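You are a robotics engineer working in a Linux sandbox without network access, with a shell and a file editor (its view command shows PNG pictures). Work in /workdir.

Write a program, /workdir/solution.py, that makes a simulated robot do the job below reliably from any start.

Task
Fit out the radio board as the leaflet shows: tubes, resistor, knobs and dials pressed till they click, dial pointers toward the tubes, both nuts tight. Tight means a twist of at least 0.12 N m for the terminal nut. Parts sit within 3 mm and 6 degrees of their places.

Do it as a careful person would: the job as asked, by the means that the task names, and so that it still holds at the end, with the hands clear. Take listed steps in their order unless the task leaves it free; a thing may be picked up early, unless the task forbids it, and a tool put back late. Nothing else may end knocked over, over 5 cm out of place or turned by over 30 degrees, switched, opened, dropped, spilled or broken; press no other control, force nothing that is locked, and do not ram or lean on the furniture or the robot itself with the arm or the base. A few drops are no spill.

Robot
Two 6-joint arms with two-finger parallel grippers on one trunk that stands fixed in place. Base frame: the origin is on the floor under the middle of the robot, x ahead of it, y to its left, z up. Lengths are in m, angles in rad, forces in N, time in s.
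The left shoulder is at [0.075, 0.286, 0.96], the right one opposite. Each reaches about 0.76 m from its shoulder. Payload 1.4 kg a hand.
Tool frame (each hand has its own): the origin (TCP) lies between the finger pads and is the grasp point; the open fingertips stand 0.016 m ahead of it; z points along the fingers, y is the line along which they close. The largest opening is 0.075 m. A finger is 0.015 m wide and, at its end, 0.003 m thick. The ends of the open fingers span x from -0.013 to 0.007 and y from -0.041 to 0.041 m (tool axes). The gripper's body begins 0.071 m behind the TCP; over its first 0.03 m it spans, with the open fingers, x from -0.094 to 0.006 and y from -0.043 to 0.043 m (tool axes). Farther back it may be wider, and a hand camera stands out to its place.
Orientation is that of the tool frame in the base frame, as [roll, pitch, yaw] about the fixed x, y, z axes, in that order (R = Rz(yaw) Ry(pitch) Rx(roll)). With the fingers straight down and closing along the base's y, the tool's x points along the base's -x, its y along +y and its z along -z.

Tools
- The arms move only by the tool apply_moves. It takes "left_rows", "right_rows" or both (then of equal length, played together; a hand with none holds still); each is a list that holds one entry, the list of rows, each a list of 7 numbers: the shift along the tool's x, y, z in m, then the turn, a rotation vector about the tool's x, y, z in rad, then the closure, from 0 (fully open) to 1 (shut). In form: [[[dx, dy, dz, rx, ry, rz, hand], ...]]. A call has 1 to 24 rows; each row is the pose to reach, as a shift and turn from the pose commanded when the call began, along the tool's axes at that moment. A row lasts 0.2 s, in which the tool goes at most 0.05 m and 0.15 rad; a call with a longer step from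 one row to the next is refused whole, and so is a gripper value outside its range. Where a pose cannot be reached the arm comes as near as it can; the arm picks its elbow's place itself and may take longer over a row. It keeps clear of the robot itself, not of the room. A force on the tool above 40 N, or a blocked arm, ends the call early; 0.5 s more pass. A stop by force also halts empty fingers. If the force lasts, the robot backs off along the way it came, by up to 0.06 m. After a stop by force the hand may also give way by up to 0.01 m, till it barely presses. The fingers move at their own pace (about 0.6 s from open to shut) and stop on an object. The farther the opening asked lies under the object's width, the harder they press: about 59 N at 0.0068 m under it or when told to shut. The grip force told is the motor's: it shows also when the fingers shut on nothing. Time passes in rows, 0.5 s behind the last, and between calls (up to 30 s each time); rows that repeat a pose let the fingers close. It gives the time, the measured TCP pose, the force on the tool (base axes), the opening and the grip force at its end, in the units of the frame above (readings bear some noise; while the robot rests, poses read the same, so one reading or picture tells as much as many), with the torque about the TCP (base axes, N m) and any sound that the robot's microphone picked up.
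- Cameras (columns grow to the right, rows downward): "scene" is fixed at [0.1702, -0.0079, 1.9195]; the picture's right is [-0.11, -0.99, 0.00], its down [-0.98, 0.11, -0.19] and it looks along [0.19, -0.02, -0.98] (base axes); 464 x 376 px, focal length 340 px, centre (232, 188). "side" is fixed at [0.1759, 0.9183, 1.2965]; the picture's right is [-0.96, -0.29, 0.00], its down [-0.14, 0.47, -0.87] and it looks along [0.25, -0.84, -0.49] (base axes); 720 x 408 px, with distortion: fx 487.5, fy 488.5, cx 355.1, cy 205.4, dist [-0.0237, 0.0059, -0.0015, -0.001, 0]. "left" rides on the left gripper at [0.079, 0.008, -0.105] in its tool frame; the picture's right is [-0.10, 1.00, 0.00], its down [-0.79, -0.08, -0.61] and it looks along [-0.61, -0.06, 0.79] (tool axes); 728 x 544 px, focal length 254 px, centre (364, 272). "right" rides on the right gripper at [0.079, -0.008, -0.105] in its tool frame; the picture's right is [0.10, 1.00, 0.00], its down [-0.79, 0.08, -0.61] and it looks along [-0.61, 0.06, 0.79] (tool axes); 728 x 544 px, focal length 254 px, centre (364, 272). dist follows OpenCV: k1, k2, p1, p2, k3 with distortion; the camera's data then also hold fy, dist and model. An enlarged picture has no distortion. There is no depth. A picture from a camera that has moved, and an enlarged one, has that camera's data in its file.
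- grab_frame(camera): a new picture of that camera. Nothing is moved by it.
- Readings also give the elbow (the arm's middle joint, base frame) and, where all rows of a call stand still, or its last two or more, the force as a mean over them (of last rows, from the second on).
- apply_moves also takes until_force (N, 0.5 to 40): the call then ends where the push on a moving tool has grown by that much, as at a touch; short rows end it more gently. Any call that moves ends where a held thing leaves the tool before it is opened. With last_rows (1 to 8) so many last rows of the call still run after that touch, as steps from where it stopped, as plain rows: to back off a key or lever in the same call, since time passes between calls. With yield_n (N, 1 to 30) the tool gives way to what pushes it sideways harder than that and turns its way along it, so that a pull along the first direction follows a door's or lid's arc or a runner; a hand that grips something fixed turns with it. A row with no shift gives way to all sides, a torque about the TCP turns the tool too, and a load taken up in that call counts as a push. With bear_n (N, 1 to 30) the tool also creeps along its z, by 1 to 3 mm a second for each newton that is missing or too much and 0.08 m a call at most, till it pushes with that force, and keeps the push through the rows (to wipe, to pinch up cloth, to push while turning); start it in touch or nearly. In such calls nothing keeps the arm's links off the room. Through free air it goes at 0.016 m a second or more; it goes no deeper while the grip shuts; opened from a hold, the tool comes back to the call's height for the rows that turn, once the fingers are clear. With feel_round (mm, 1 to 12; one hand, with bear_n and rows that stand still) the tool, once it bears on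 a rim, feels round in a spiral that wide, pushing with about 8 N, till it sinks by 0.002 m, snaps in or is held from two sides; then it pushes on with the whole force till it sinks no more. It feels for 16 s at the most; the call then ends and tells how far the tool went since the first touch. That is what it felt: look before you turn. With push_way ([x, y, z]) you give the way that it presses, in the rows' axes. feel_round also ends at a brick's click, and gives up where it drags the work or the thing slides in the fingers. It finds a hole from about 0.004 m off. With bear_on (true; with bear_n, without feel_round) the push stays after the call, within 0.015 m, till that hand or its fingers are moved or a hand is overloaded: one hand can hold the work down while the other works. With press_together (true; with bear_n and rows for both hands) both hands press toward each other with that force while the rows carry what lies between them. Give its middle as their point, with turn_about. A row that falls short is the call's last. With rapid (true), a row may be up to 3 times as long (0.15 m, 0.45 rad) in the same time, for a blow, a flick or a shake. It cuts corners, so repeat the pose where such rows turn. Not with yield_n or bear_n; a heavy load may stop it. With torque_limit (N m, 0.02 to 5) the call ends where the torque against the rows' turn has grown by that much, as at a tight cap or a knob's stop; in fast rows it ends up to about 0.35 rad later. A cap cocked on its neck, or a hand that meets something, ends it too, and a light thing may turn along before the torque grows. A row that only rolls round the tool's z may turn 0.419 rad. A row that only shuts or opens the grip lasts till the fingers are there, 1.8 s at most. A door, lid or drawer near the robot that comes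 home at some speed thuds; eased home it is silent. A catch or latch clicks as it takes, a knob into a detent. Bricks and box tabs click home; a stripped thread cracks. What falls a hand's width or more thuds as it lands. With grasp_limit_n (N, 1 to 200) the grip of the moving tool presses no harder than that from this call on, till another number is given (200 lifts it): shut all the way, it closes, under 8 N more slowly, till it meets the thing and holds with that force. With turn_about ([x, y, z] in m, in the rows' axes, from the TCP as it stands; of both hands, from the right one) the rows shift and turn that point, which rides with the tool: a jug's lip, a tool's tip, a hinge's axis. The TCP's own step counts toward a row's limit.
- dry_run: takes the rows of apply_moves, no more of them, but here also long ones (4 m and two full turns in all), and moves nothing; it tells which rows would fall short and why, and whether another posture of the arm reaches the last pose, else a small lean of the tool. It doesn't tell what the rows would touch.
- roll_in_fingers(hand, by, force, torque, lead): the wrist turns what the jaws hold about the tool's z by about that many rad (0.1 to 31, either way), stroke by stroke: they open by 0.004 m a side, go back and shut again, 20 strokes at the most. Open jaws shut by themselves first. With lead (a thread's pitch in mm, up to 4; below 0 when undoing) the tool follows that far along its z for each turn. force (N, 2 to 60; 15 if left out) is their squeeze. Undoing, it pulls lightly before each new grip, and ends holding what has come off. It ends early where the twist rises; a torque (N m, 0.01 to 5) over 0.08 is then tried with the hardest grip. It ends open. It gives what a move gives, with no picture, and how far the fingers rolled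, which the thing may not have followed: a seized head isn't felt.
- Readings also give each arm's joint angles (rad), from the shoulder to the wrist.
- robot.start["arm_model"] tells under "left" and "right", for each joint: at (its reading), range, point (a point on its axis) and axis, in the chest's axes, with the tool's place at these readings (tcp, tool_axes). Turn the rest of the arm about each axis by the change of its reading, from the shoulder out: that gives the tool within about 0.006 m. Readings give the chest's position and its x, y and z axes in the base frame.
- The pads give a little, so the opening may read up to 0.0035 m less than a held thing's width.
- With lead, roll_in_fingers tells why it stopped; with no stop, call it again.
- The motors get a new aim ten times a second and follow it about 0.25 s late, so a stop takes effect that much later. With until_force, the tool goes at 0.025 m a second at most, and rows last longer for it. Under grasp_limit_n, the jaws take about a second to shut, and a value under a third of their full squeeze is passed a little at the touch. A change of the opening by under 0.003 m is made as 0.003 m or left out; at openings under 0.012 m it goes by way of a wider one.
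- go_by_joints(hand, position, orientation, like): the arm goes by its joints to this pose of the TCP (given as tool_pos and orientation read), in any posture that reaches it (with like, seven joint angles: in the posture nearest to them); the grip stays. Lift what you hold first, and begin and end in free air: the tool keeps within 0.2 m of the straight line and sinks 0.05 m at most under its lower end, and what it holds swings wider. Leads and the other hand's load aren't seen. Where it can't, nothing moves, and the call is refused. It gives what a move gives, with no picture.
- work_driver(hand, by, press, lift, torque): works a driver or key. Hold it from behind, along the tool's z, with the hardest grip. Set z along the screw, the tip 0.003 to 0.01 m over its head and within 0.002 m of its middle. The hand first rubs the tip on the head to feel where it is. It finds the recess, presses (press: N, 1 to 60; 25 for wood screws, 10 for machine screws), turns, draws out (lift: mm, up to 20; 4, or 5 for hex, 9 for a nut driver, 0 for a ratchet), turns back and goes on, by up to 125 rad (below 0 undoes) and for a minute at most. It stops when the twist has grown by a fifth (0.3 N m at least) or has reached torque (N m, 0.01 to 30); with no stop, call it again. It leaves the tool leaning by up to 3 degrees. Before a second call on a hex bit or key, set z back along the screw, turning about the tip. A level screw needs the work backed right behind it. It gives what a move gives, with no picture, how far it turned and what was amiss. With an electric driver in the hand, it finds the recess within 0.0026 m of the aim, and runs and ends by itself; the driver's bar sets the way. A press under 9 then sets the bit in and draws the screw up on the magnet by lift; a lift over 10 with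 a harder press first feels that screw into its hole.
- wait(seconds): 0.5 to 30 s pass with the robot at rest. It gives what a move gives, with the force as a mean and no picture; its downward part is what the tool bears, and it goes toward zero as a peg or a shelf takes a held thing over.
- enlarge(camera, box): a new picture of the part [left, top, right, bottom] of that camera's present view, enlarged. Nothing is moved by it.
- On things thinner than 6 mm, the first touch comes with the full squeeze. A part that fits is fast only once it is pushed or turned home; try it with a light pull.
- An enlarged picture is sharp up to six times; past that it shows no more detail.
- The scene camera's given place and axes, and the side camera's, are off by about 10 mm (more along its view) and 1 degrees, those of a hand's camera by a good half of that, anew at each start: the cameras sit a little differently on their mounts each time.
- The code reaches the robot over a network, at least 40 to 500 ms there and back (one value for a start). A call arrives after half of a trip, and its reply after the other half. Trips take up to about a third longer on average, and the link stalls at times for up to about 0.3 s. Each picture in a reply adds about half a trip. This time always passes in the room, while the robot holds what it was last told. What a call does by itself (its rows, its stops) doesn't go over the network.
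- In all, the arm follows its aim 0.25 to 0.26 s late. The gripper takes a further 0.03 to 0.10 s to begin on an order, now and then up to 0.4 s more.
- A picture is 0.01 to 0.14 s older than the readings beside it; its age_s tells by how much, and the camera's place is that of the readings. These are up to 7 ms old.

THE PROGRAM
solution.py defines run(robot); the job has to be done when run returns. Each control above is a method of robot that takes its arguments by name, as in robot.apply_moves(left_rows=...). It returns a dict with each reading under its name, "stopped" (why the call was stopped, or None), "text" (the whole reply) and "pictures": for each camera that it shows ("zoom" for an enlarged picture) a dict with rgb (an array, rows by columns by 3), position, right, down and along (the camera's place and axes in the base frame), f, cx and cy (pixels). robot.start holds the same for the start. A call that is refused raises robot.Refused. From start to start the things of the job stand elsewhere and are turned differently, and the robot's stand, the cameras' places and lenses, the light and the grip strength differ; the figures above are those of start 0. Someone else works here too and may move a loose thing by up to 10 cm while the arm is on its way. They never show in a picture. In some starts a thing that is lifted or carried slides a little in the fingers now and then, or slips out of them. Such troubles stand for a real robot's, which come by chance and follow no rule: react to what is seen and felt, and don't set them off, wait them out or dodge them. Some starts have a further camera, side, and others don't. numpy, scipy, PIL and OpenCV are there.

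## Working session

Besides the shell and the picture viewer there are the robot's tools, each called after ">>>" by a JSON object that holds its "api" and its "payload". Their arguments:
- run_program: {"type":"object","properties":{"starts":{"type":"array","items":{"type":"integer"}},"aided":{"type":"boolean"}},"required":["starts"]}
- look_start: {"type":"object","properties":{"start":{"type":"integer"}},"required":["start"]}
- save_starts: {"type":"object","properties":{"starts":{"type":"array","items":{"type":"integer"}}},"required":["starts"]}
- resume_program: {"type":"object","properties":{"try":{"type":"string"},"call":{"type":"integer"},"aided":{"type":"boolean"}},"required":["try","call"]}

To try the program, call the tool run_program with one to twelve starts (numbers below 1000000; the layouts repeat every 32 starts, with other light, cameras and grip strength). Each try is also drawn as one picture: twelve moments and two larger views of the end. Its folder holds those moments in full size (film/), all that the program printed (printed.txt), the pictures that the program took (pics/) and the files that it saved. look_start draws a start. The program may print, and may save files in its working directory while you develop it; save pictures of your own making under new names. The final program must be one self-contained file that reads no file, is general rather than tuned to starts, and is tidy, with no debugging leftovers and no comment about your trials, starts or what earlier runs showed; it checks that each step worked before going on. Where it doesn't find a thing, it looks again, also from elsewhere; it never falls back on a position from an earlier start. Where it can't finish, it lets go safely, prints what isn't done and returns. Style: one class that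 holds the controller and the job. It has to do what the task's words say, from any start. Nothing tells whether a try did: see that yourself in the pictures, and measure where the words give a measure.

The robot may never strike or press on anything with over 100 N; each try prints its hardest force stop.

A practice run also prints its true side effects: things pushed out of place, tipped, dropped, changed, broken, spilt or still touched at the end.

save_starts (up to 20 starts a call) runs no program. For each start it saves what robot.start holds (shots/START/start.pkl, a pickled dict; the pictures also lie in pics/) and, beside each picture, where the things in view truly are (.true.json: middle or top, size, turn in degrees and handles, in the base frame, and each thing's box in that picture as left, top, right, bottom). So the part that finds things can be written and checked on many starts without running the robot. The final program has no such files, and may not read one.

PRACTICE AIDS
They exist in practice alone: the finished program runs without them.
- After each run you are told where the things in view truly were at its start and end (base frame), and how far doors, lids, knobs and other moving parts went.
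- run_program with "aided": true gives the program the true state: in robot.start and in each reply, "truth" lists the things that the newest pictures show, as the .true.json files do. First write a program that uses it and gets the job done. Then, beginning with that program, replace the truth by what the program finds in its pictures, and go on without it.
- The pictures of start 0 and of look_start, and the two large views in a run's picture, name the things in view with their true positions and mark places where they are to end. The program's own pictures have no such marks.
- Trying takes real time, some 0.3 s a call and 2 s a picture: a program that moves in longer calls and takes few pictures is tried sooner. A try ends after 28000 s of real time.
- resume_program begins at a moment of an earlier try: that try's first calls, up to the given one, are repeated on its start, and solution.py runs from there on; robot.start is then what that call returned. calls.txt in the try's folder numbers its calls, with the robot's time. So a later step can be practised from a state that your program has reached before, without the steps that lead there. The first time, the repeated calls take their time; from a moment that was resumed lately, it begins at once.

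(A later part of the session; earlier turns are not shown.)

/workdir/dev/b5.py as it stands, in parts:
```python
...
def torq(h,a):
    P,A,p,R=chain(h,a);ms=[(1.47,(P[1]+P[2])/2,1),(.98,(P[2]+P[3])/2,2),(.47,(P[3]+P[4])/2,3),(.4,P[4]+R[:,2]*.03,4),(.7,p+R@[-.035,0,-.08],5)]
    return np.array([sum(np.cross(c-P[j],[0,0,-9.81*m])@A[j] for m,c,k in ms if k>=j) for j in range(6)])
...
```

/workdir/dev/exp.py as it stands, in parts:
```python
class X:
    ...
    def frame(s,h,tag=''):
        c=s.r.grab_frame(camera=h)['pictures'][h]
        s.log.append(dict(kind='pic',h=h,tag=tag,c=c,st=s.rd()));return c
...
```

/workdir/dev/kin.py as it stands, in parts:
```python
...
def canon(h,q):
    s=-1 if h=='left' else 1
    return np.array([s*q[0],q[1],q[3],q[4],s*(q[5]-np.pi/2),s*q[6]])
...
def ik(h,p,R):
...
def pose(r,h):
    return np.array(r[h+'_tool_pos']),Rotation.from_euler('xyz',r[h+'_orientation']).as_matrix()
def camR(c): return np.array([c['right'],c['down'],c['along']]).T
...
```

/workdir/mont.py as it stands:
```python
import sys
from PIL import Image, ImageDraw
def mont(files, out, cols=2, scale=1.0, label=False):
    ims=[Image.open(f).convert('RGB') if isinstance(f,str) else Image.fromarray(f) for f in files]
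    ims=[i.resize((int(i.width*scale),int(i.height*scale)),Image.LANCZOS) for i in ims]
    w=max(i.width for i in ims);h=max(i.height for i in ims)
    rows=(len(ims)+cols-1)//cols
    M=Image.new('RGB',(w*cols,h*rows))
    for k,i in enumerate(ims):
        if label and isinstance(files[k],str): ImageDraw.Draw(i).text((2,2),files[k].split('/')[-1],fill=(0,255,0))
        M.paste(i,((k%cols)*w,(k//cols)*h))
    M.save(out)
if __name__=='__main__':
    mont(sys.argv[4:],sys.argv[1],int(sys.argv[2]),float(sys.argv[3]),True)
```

View /workdir/tmp/m1.png

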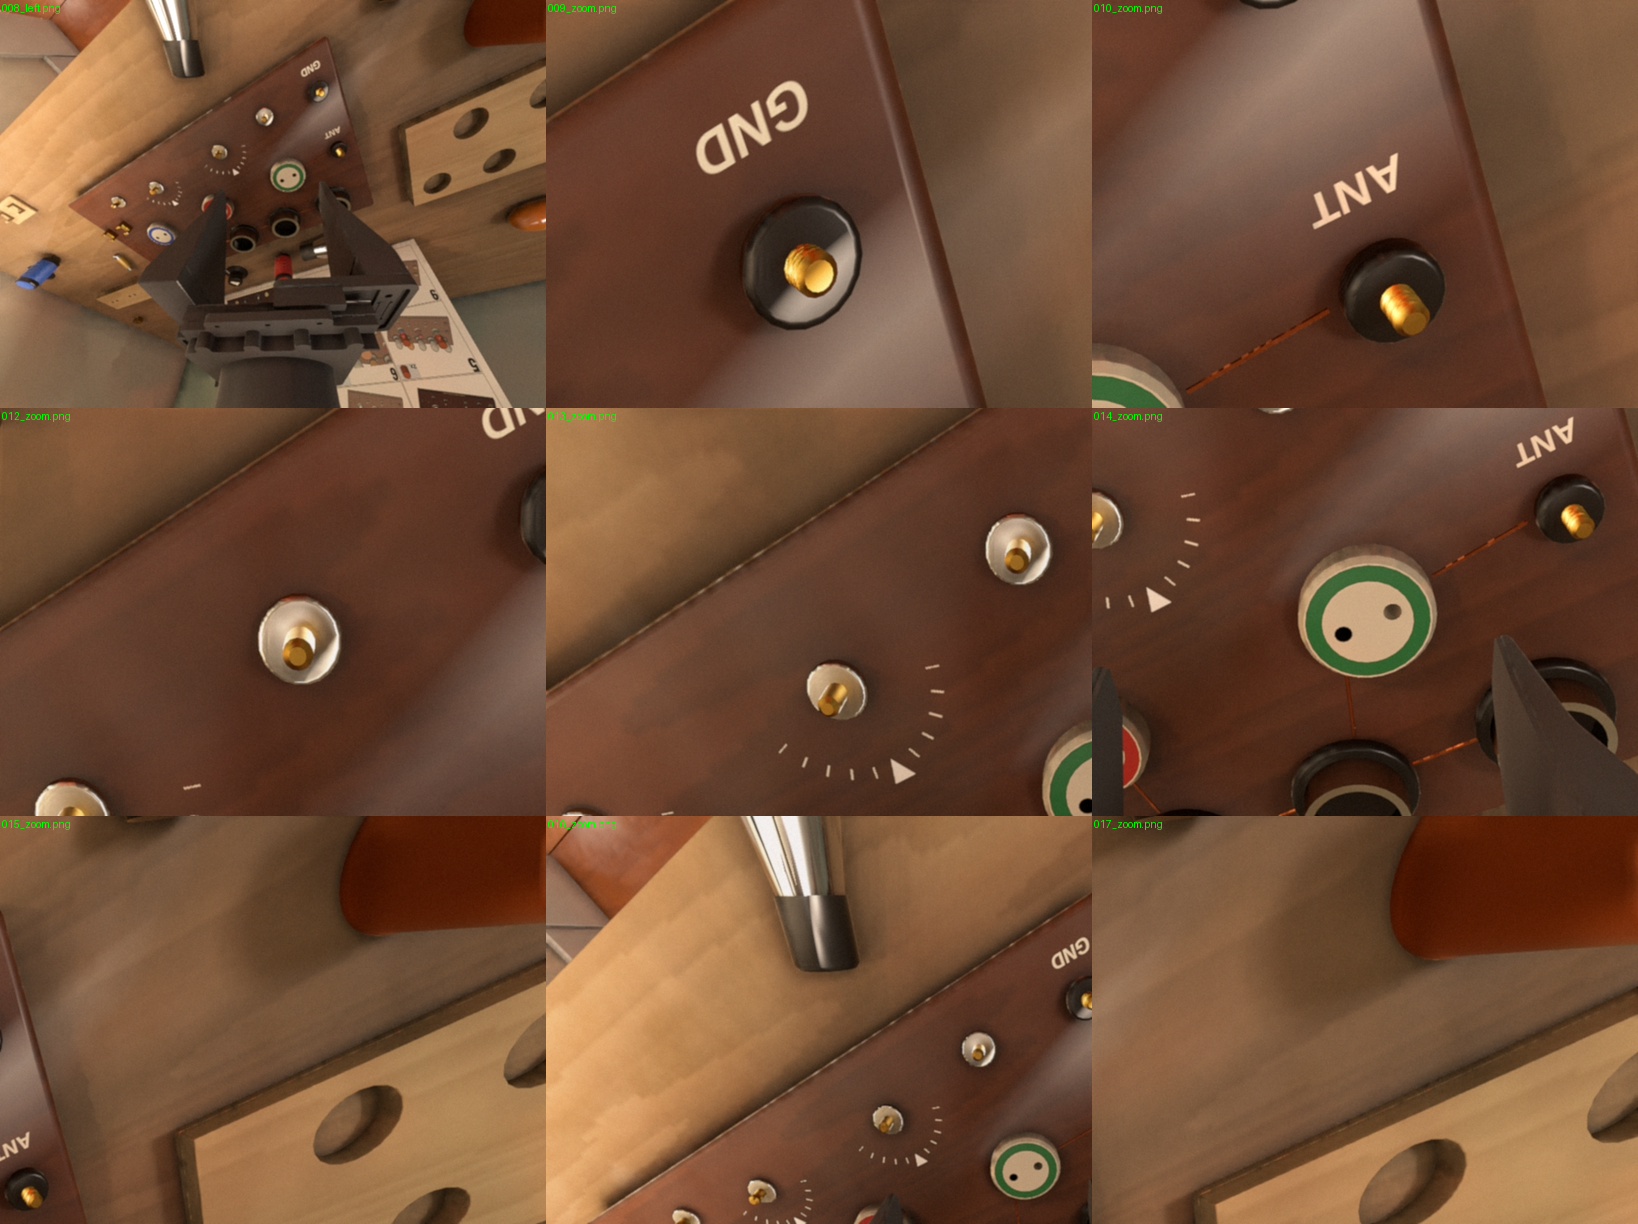

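View /workdir/tmp/m2.png

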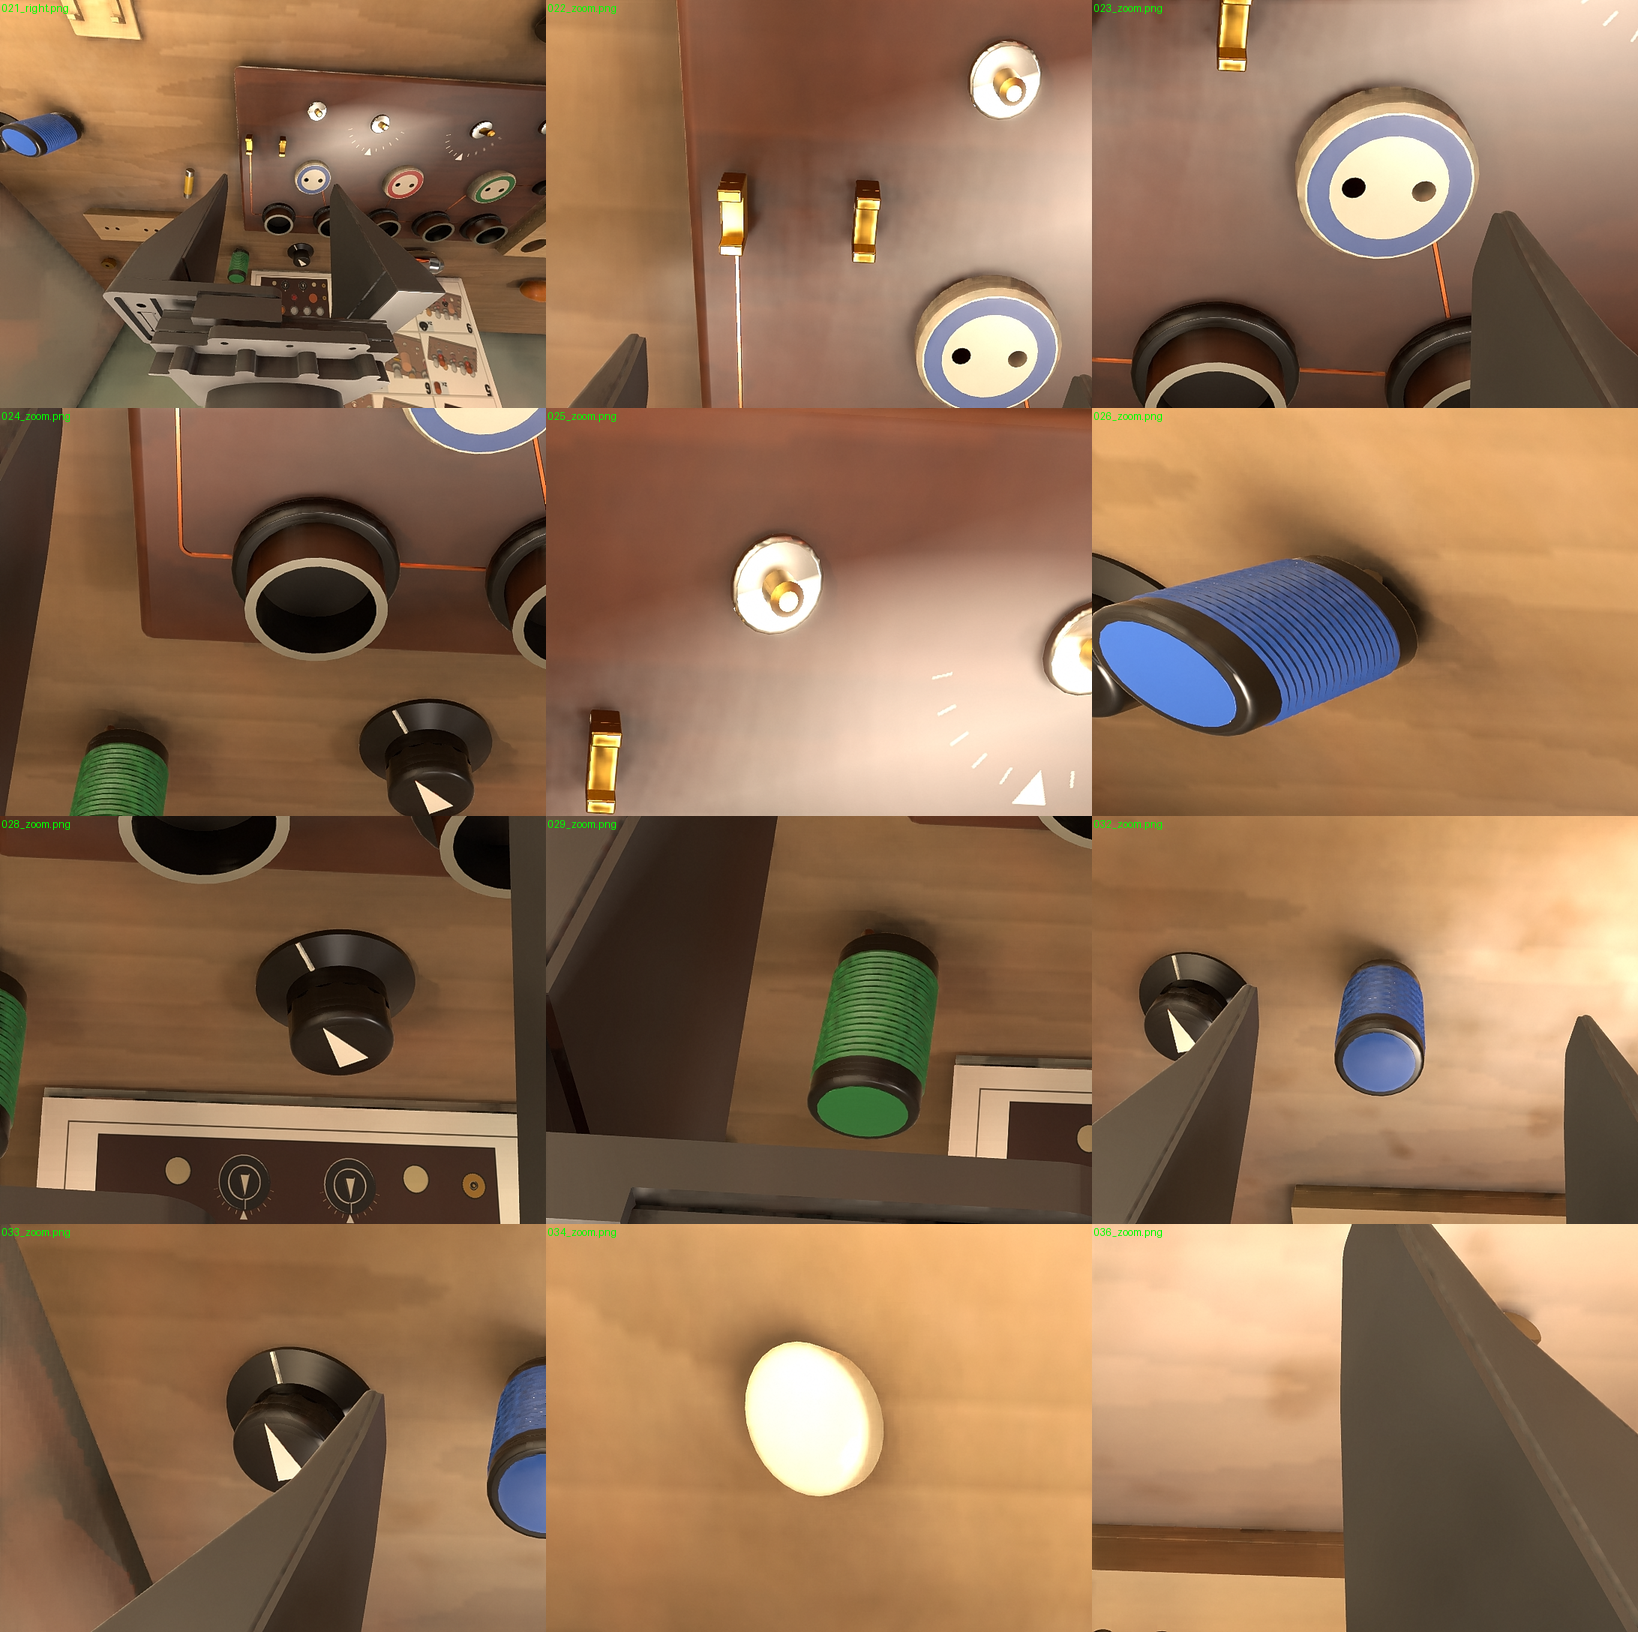

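```bash
cd /workdir/dev; cat > b7.py <<'E'
from kin import *
exec(open('b5.py').read().split('for start in')[0].split("V=pickle")[1].split('\n',1)[1])
MO={'left':(np.array([79.6,7.8,-104.75])/1e3,Rotation.from_rotvec([-28.46,-31.37,91.79],degrees=True).as_matrix()),'right':(np.array([78.75,-8,-103.7])/1e3,Rotation.from_rotvec([-30.56,-27.76,81.09],degrees=True).as_matrix())}
def enc(h,c):
    U,_,Vt=np.linalg.svd(camR(c));R=U@Vt@MO[h][1].T;return ik(h,np.array(c['position'])-R@MO[h][0],R)
for s in(0,6,7):
    L=pickle.load(open(f'../runs/006_start{s}/log.pkl','rb'))
    for h in('left','right'):
        D=[];prev=None
        for e,f in zip(L,L[1:]):
            if e['kind']=='go' and e['h']==h:
                cmd=ik(h,e['p'],e['R'])
                if f['kind']=='pic' and f['h']==h and prev is not None:
                    q=enc(h,f['c']);D.append((cmd-q,cmd-prev,torq(h,q),canon(h,e['st'][h+'_joint angles'])-q))
                prev=cmd
        E,M,T,N=map(np.array,zip(*D));print(s,h,'joint reading - cam',np.degrees(N.mean(0)).round(2),np.degrees(N.std(0)).round(2))
        for j in range(6):
            ok=abs(M[:,j])>.03;A=np.c_[np.sign(M[ok,j]),np.sign(M[ok,j])*abs(T[ok,j]),T[ok,j]] if j else np.c_[np.sign(M[ok,j])]
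            if j in(4,5): A=A[:,[0,2]]
            x=np.linalg.lstsq(A,np.degrees(E[ok,j]),rcond=None)[0];print('   ',j,x.round(3),'res',(A@x-np.degrees(E[ok,j])).std().round(3),'tau',T[:,j].mean().round(2),T[:,j].std().round(2))
for i in range(0,20,3):
    st=pickle.load(open(f'../shots/{i}/start.pkl','rb'))
    for h in('left','right'):
        p,R=pose(st,h);c=st['pictures'][h];print(i,h,(R.T@(c['position']-p)*1e3).round(1),Rotation.from_matrix(R.T@camR(c)).as_rotvec(degrees=True).round(2),c['f'],c['rgb'].shape,st['chest position'])
print(st.keys());print(st['pictures']['scene'].keys())
E
python b7.py
```

```text
0 left joint reading - cam [-0.09  0.1  -0.23  0.13 -0.01 -0.09] [0.09 0.08 0.16 0.13 0.1  0.1 ]
    0 [0.013] res 0.122 tau 0.0 0.0
    1 [ 0.504 -0.011  0.006] res 0.2 tau 9.28 1.95
    2 [ 1.508 -0.225 -0.037] res 0.25 tau 5.36 0.18
    3 [0.133 0.147 0.131] res 0.325 tau 0.49 0.26
    4 [ 0.275 -0.097] res 0.128 tau -0.02 0.15
    5 [0.199 1.321] res 0.116 tau -0.0 0.02
0 right joint reading - cam [ 0.2  -0.01 -0.02  0.03  0.08  0.17] [0.09 0.09 0.16 0.1  0.11 0.07]
    0 [0.084] res 0.176 tau 0.0 0.0
    1 [-0.085  0.051 -0.012] res 0.108 tau 7.58 1.75
    2 [-0.717  0.168  0.001] res 0.198 tau 5.35 0.25
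    3 [0.098 0.134 0.081] res 0.203 tau 0.54 0.29
    4 [ 0.145 -0.177] res 0.115 tau -0.04 0.16
    5 [-0.046 -9.052] res 0.149 tau -0.01 0.02
6 left joint reading - cam [ 0.05  0.12 -0.2   0.1  -0.01  0.06] [0.08 0.08 0.12 0.1  0.05 0.07]
    0 [0.051] res 0.177 tau 0.0 0.0
    1 [0.069 0.026 0.011] res 0.09 tau 7.9 2.19
    2 [ 0.563 -0.072 -0.04 ] res 0.182 tau 5.26 0.2
    3 [ 0.13  -0.171  0.218] res 0.153 tau 0.44 0.28
    4 [ 0.189 -0.079] res 0.133 tau -0.0 0.14
    5 [0.181 1.568] res 0.119 tau 0.0 0.02
6 right joint reading - cam [-0.06 -0.19  0.3  -0.15 -0.03 -0.02] [0.1  0.13 0.26 0.14 0.07 0.07]
    0 [0.092] res 0.116 tau 0.0 0.0
    1 [ 0.253  0.02  -0.029] res 0.112 tau 7.61 2.04
    2 [-0.805  0.178  0.051] res 0.27 tau 5.35 0.23
    3 [ 0.168  0.018 -0.125] res 0.21 tau 0.5 0.27
    4 [ 0.163 -0.078] res 0.15 tau -0.04 0.14
    5 [0.206 4.196] res 0.125 tau -0.0 0.02
7 left joint reading - cam [ 0.02  0.11 -0.17  0.07  0.09  0.04] [0.11 0.12 0.17 0.12 0.05 0.06]
    0 [0.035] res 0.162 tau 0.0 0.0
    1 [0.191 0.025 0.004] res 0.166 tau 8.33 2.17
    2 [ 0.853 -0.112 -0.023] res 0.259 tau 5.28 0.2
    3 [0.263 0.126 0.103] res 0.189 tau 0.46 0.28
    4 [0.191 0.083] res 0.14 tau -0.01 0.14
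    5 [ 0.182 -0.189] res 0.13 tau -0.0 0.02
7 right joint reading - cam [ 0.05 -0.08  0.16  0.03  0.03  0.05] [0.11 0.11 0.14 0.1  0.08 0.09]
    0 [0.089] res 0.114 tau 0.0 0.0
    1 [ 0.241  0.016 -0.018] res 0.121 tau 7.0 2.06
    2 [ 0.72  -0.109  0.031] res 0.187 tau 5.28 0.21
    3 [0.228 0.005 0.079] res 0.17 tau 0.51 0.29
    4 [0.145 0.237] res 0.115 tau -0.04 0.15
    5 [0.159 2.381] res 0.189 tau -0.0 0.02
0 left [  79.3    8.7 -104.2] [-28.49 -31.44  91.73] 254.0 (544, 728, 3) [0.0002, -0.0, 0.96]
0 right [  77.9   -8.7 -103.7] [-30.56 -27.71  81.09] 254.0 (544, 728, 3) [0.0002, -0.0, 0.96]
3 left [  79.9    7.6 -104.4] [-28.45 -31.41  91.68] 254.0 (544, 728, 3) [-0.0, 0.0001, 0.9599]
3 right [  78.9   -6.3 -104.1] [-30.61 -27.83  81.11] 254.0 (544, 728, 3) [-0.0, 0.0001, 0.9599]
6 left [  79.9    7.8 -104.6] [-28.47 -31.42  91.81] 254.0 (544, 728, 3) [-0.0001, 0.0002, 0.9601]
6 right [  78.1   -7.  -104.1] [-30.54 -27.77  81.12] 254.0 (544, 728, 3) [-0.0001, 0.0002, 0.9601]
9 left [  78.8    7.  -104.3] [-28.45 -31.23  91.92] 254.0 (544, 728, 3) [0.0, 0.0001, 0.9599]
9 right [  80.4   -7.4 -104. ] [-30.62 -27.67  81.17] 254.0 (544, 728, 3) [0.0, 0.0001, 0.9599]
12 left [  78.4    7.1 -104.8] [-28.35 -31.33  91.83] 254.0 (544, 728, 3) [0.0001, -0.0, 0.96]
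12 right [  80.5   -7.8 -104.1] [-30.52 -27.7   81.16] 254.0 (544, 728, 3) [0.0001, -0.0, 0.96]
15 left [  78.6    7.4 -104.4] [-28.34 -31.31  91.78] 254.0 (544, 728, 3) [-0.0, -0.0001, 0.9599]
15 right [  80.4   -8.  -104.3] [-30.47 -27.72  81.13] 254.0 (544, 728, 3) [-0.0, -0.0001, 0.9599]
18 left [  79.9    7.1 -104.6] [-28.37 -31.37  91.77] 254.0 (544, 728, 3) [-0.0, 0.0001, 0.9599]
18 right [  79.4   -6.1 -104.2] [-30.51 -27.83  81.12] 254.0 (544, 728, 3) [-0.0, 0.0001, 0.9599]
dict_keys(['stopped', 'text', 'time_s', 'left_tool_pos', 'left_orientation', 'left_wrist_force', 'left_ft_torque', 'left_width', 'left_gripper_force', 'left_joint angles', 'left_elbow', 'right_tool_pos', 'right_orientation', 'right_wrist_force', 'right_ft_torque', 'right_width', 'right_gripper_force', 'right_joint angles', 'right_elbow', 'chest position', 'chest axes', 'pictures', 'arm_model'])
dict_keys(['position', 'right', 'down', 'along', 'f', 'cx', 'cy', 'age_s', 'rgb'])
```

```bash
cd /workdir; ls runs/007_start0/pics; cat dev/e3.py; cat runs/009_start0/printed.txt | head -60
```

```text
000_left.json
000_left.png
000_right.json
000_right.png
000_scene.json
000_scene.png
000_side.json
000_side.png
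003_zoom.json
003_zoom.png
006_zoom.json
006_zoom.png
008_zoom.json
008_zoom.png
012_zoom.json
012_zoom.png
014_zoom.json
014_zoom.png
052_left.json
052_left.png
054_left.json
054_left.png
057_left.json
057_left.png
059_left.json
059_left.png
def run(robot):
    x=X(robot);h='left'
    x.go('right',[.25,-.45,.97],tool(-.6))
    c=robot.start['pictures']['side'];T=np.array([.36,.45,.97])
    d=T+[0,0,.06]-c['position'];d/=np.linalg.norm(d)
    zz=np.array([0,0,-1.]);zz-=d*(zz@d);zz/=np.linalg.norm(zz)
    for k,R in enumerate((np.c_[np.cross(-d,zz),-d,zz],np.c_[d,np.cross(zz,d),zz],np.c_[-d,np.cross(zz,-d),zz])):
        if x.go(h,T,R):
            x.zoom('side',c,T-R[:,2]*.07,2.3,tag=k)
            if k:
                x.cmd=ik(h,T,R);x.rows(h,[x.cmd]*4,1.);x.zoom('side',c,T-R[:,2]*.07,2.3,tag=k);x.rows(h,[x.cmd]*4,0.)
    p,R=np.array([.43,.1,.87]),tool(-.3,.2)
    x.go(h,p,R);q0=x.cmd=ik(h,p,R)
    print('after go',np.degrees(ik(h,*pose(x.st,h))-q0).round(2))
    for d in(0,.3,.6,.9,1.2,1.5,1.2,.9,.6,.3,0,-.3,-.6,-.9,-1.5,0):
        q=x.rows(h,[q0+np.radians(d)]);print(d,np.degrees(q-q0).round(2),x.st[h+'_wrist_force'])
    for n in(1,2):
      for s in(1,-1):
        x.rows(h,[q0+s*np.radians(2)]*2)
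        A=np.radians([.3,.7,.7,.7,.7,.6])
        q=x.rows(h,[q0+A*a*(-1)**i*s for i,a in enumerate(np.linspace(1.5,.3,10)) for _ in range(n)]+[q0]);print('dither',n,np.degrees(q-q0).round(2),x.st[h+'_wrist_force'])
    x.st=robot.wait(seconds=5);print('wait',np.degrees(ik(h,*pose(x.st,h))-q0).round(2))
    for g in(0,.5,.8,1):
        x.rows(h,[q0]*3,g);c=x.frame(h,tag=g);print(x.st[h+'_width'])
    x.save()
[0.2707 0.3016 0.7549]
[0, 0, -3] [ 0.1  0.4  0.3 -0.5  0.2  0.1] [-0.05 -0.29  0.23  0.35  0.   -0.01] [-1.14 -0.2   2.61] [-0.1  0.   0.1]
[0, 0, -6] [-0.1  0.8  0.4 -0.7  0.2 -0. ] [-0.28 -1.24 -0.85  0.08  0.08 -0.01] [ 0.58 -1.16  5.78] [ 0.1  0.5 -0.2]
[0, 0, -12] [-0.   1.5  0.8 -1.3  0.4 -0. ] [ 0.06 -2.17 -1.34  0.27 -0.14 -0.  ] [ 0.7   0.18 10.62] [-0.   0.1 -0.6]
[3, 0, -12] [-0.   0.9  0.2 -3.8  0.4  0.1] [-0.07 -1.35 -0.28  0.6  -0.08 -0.03] [-1.18 -0.34  8.15] [ 0.7  0.2 -0.2]
[-3, 0, -12] [ 0.1  1.6  2.1  0.1  0.6 -0.1] [ 0.03 -2.98 -2.91 -0.46 -0.13  0.09] [ 4.2   0.29 11.38] [-1.1 -0.1 -0.6]
[0, 3, -12] [ 0.4  1.4  1.  -1.5 -0.6  0.4] [-0.49 -1.54 -1.28 -0.05  0.26 -0.1 ] [ 1.37 -2.42  6.63] [-0.   1.4 -0.3]
[0, -3, -12] [-0.1  1.4  0.9 -1.7  1.9 -0.3] [ 0.35 -2.11 -1.75 -0.15 -0.31  0.06] [1.99 1.51 8.71] [-0.2 -1.1 -0.4]
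[0, 0, -20] [ 0.2  2.4  1.5 -2.3  1.   0.1] [-0.05 -3.43 -2.1   0.34 -0.17 -0.04] [ 0.91 -0.44 16.36] [-0.  -0.  -0.9]
[0, 0, -3] [ 0.1  0.3  0.4 -0.5  0.4  0.1] [-0.12 -0.5  -0.77 -0.3  -0.01 -0.02] [ 1.47 -0.59  1.1 ] [0.2 0.6 0.2]
stopped in row 3 (left hand): the force on the tool changed by as much as was asked; the commanded pose now lies on the row's line, as far along as the tool got [0.2694 0.3009 0.7551] [-2.4, 0.9, 3.2] ['stopped', 'text', 'time_s', "left joints allow a turn about the tool's z of", 'stopped in row 3 (left hand)', 'pictures']
[-0.001   0.0006  0.086 ]
[0.5419 0.4215 0.7598]
[0, 0, -3] [-0.   1.1  0.3  1.   0.2 -0.2] [ 0.07 -0.99 -0.25  0.08 -0.04 -0.06] [-1.26 -0.27  2.69] [-0.7  0.4 -0.2]
[0, 0, -6] [-0.   2.   1.1  1.7  0.2 -0.3] [-0.16 -2.35 -0.7   0.07  0.04 -0.03] [-2.53 -0.98  6.11] [-0.7  0.3 -1.2]
[0, 0, -12] [-0.   3.9  2.2  3.4  0.4 -0.5] [-0.07 -6.16 -3.88 -1.27 -0.04  0.21] [ 0.74  0.08 12.72] [-1.8  0.6 -2.9]
[3, 0, -12] [-0.2  3.5  1.4  1.5  0.8 -0.2] [ 0.18 -3.9  -0.94  0.28 -0.14 -0.05] [-5.23 -0.96 10.49] [-1.2 -0.4 -2.3]
[-3, 0, -12] [ 0.1  4.3  2.8  5.5  0.1 -0.7] [-0.15 -6.7  -4.35 -1.49  0.    0.26] [ 1.24  0.1  13.63] [-2.8  1.4 -3.5]
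[0, 3, -12] [ 0.7  3.8  2.   3.1 -0.9 -0.3] [-1.22 -4.96 -2.21 -0.35  0.31  0.06] [-2.17 -3.03 11.78] [-2.   3.5 -2.7]
[0, -3, -12] [-0.9  4.   2.3  4.   1.6 -0.8] [ 1.23 -6.06 -3.9  -1.29 -0.44  0.26] [ 0.46  2.75 12.47] [-1.4 -1.8 -3.2]
[0, 0, -20] [ 0.   6.5  3.5  5.7  0.8 -1.1] [ 0.09 -9.76 -5.59 -1.64 -0.16  0.22] [-0.92 -0.14 21.06] [-3.4  0.5 -5.2]
[0, 0, -3] [ 0.1  1.   0.6  0.7  0.4 -0.4] [ 0.09 -0.12  0.94  0.7  -0.09 -0.09] [-3.8  -0.78  1.83] [-0.5  0.4 -0.4]
stopped in row 2 (left hand): the force on the tool changed by as much as was asked; the commanded pose now lies on the row's line, as far along as the tool got [0.5402 0.421  0.7791] [-0.9, -1.0, -0.2] ['stopped', 'text', 'time_s', "left joints allow a turn about the tool's z of", 'stopped in row 2 (left hand)', 'pictures']
[-0.0023 -0.0004  0.0881]
```

```bash
mkdir -p /workdir/src; cd /workdir/src; cat > a_head.py <<'E'
"""Fit out the breadboard radio in the order of its leaflet.

Both arms calibrate themselves on the board's markings, find the loose parts
with the hand cameras and fit them one by one under visual control.
Poses are 4x4 matrices in the base frame and may come in batches.
"""
from types import SimpleNamespace

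import cv2
import numpy as np
from scipy.optimize import least_squares
from scipy.spatial.transform import Rotation

MM = 1e-3
DEG = np.pi / 180
X, Y, Z = 0, 1, 2


def turn(axis, angle):
    """Pose turned about one coordinate axis."""
    angle = np.asarray(angle, float)
    pose = np.tile(np.eye(4), angle.shape + (1, 1))
    i, j = (axis + 1) % 3, (axis + 2) % 3
    pose[..., i, i] = pose[..., j, j] = np.cos(angle)
    pose[..., j, i] = np.sin(angle)
    pose[..., i, j] = -np.sin(angle)
    return pose


def shift(x=0.0, y=0.0, z=0.0):
    """Pose moved along the coordinate axes."""
    offset = np.stack(np.broadcast_arrays(x, y, z), -1)
    pose = np.tile(np.eye(4), offset.shape[:-1] + (1, 1))
    pose[..., :3, 3] = offset
    return pose


def invert(pose):
    inverse = np.array(pose)
    inverse[..., :3, :3] = np.swapaxes(pose[..., :3, :3], -1, -2)
    inverse[..., :3, 3:] = -inverse[..., :3, :3] @ pose[..., :3, 3:]
    return inverse


def to_pose(step):
    """Pose from a shift followed by a rotation vector."""
    step = np.asarray(step, float)
    pose = shift(step[..., 0], step[..., 1], step[..., 2])
    pose[..., :3, :3] = Rotation.from_rotvec(step[..., 3:]).as_matrix()
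    return pose


def to_step(pose):
    return np.concatenate([pose[..., :3, 3], Rotation.from_matrix(pose[..., :3, :3]).as_rotvec()], -1)


def carry(pose, points):
    """Points of a frame, seen from the frame that the pose is given in."""
    return points @ np.swapaxes(pose[..., :3, :3], -1, -2) + pose[..., None, :3, 3]


def length(vectors):
    return np.linalg.norm(vectors, axis=-1)


def unit(vectors):
    return vectors / (length(vectors)[..., None] + 1e-12)


def grid(*axes):
    """All combinations of the given values, as one flat array for each axis."""
    return [values.ravel() for values in np.meshgrid(*axes, indexing="ij")]


def pointing(heading, lean, roll=0.0):
    """Tool orientation: fingers down, leaning toward a heading, camera behind them."""
    return turn(Z, heading) @ turn(Y, np.pi - np.asarray(lean)) @ turn(Z, roll)


# The robot. Each joint is given by its axis and its offset from the joint before.
SIDE = {"left": 1, "right": -1}
JOINTS = ((Z, shift()), (Y, shift(0.02)), (Y, shift(z=0.264)),
          (Y, shift(-0.06, 0, 0.245)), (X, shift(z=0.074)), (Z, shift()))
FLANGE = shift(0.044, 0, 0.1663)
LOWEST = np.array([-2.5, -1.5, 0.36, -1.51, -1.51, -2.03])
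HIGHEST = np.array([2.5, 2.0, 2.95, 1.51, 1.51, 2.03])
STIFFNESS = np.array([80.0, 80.0, 80.0, 10.0, 10.0, 10.0])
FRICTION_LAG = np.array([0.15, 0.4, 0.3, 0.25, 0.2, 0.2]) * DEG
MASSES = ((1, 1.47, (0, 0, 0.132)), (2, 0.98, (-0.03, 0, 0.122)), (3, 0.47, (0, 0, 0.037)),
          (4, 0.4, (0, 0, 0.03)), (5, 0.7, (0.009, 0, 0.086)))
MOUNT = {"left": to_pose([0.0794, 0.0077, -0.1045, -0.4964, -0.5473, 1.6020]),
         "right": to_pose([0.0791, -0.0077, -0.1040, -0.5332, -0.4845, 1.4156])}
OPENING = 0.075
# Spread of an arm's errors: joint offsets, sag, foot pose and camera mount.
ARM_SPREAD = np.r_[0.01, 0.02, 0.02, 0.05, 0.05, 0.05, 1e-6, 0.001, 0.002, 0.006, 0.015, 1e-6,
                   [0.004] * 3, 0.015, 0.02, 0.002, [0.005] * 3, [0.008] * 3]
# Corners (x, z, thickness) of a finger and (x, y, z) of the gripper's body.
FINGER = np.array([(6, 16, 3), (-7, 16, 3), (6, -10, 8), (6, -45, 21), (6, -62, 21),
                   (-67, -36, 12), (-100, -52, 21), (-100, -62, 21)]) * MM
BODY = np.array(grid((-96, 7), (-46, 46), (-60, -90))).T * MM


def chain(angles):
    """Frames of the six joints and of the tool, seen from the arm's foot."""
    frames = [np.eye(4)]
    for k, (axis, offset) in enumerate(JOINTS):
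        frames.append(frames[-1] @ offset @ turn(axis, angles[..., k]))
    return frames[1:] + [frames[-1] @ FLANGE]


def solve_chain(pose):
    """Joint angles, elbow up, for a tool pose seen from the arm's foot; NaN out of reach."""
    wrist = pose @ invert(FLANGE)
    swing = np.arctan2(wrist[..., 1, 3], wrist[..., 0, 3])
    wrist = turn(Z, -swing) @ wrist
    pitch = np.arctan2(wrist[..., 0, 2], wrist[..., 2, 2]) % (2 * np.pi)
    out = wrist[..., 0, 3] - 0.02 - 0.074 * np.sin(pitch)
    up = wrist[..., 2, 3] - 0.074 * np.cos(pitch)
    upper, fore = 0.264, np.hypot(0.06, 0.245)
    cosine = (out ** 2 + up ** 2 - upper ** 2 - fore ** 2) / (2 * upper * fore)
    bend = np.where(abs(cosine) < 1, np.arccos(np.clip(cosine, -1, 1)), np.nan)
    shoulder = np.arctan2(out, up) - np.arctan2(fore * np.sin(bend), upper + fore * cosine)
    elbow = bend + np.arctan2(0.06, 0.245)
    return np.stack([swing, shoulder, elbow, pitch - shoulder - elbow, -np.arcsin(np.clip(wrist[..., 1, 2], -1, 1)),
                     np.arctan2(wrist[..., 1, 0], wrist[..., 1, 1])], -1)


def joint_torques(frames, point, force, joints=6):
    """Torques that a force at a point puts on the first joints."""
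    torques = np.zeros(point.shape[:-1] + (6,))
    for k in range(joints):
        moment = np.cross(point - frames[k][..., :3, 3], force)
        torques[..., k] = (moment * frames[k][..., :3, JOINTS[k][0]]).sum(-1)
    return torques


def weight_torques(angles):
    frames = chain(angles)
    return sum(joint_torques(frames, (frames[k] @ np.r_[centre, 1])[..., :3], (0, 0, -9.81 * mass), k + 1)
               for k, mass, centre in MASSES)


def finger_corners(width):
    """Corners of both fingers in the tool frame."""
    x, z, thickness = np.vstack([FINGER, FINGER * (1, 1, 0)]).T
    return [np.c_[x, side * (width / 2 + thickness), z] for side in (-1, 1)]
E
cat > ../dev/c1.py <<'E'
import sys;sys.path[:0]=['/workdir/src','/workdir']
from a_head import *
from mont import mont
ims=[]
for f,w in(('052',.075),('054',.0375),('057',.015),('059',0)):
    im=cv2.cvtColor(cv2.imread(f'/workdir/runs/007_start0/pics/{f}_left.png'),cv2.COLOR_BGR2RGB);im=(255*(im/255)**.6).astype(np.uint8)
    for P in finger_corners(w)+[BODY]:
        Xc=carry(invert(MOUNT['left']),P);uv=Xc[:,:2]/Xc[:,2:]*254+[364,272]
        cv2.polylines(im,[cv2.convexHull(uv.astype(np.int32))],True,(0,255,0),1)
    ims.append(im)
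mont(ims,'/workdir/tmp/m1.png',2,1)
P='/workdir/runs/007_start0/pics/'
mont([P+f+'_zoom.png' for f in('003','006','008','012')],'/workdir/tmp/m2.png',2,1)
E
python ../dev/c1.py
```

```text
(no output)
```

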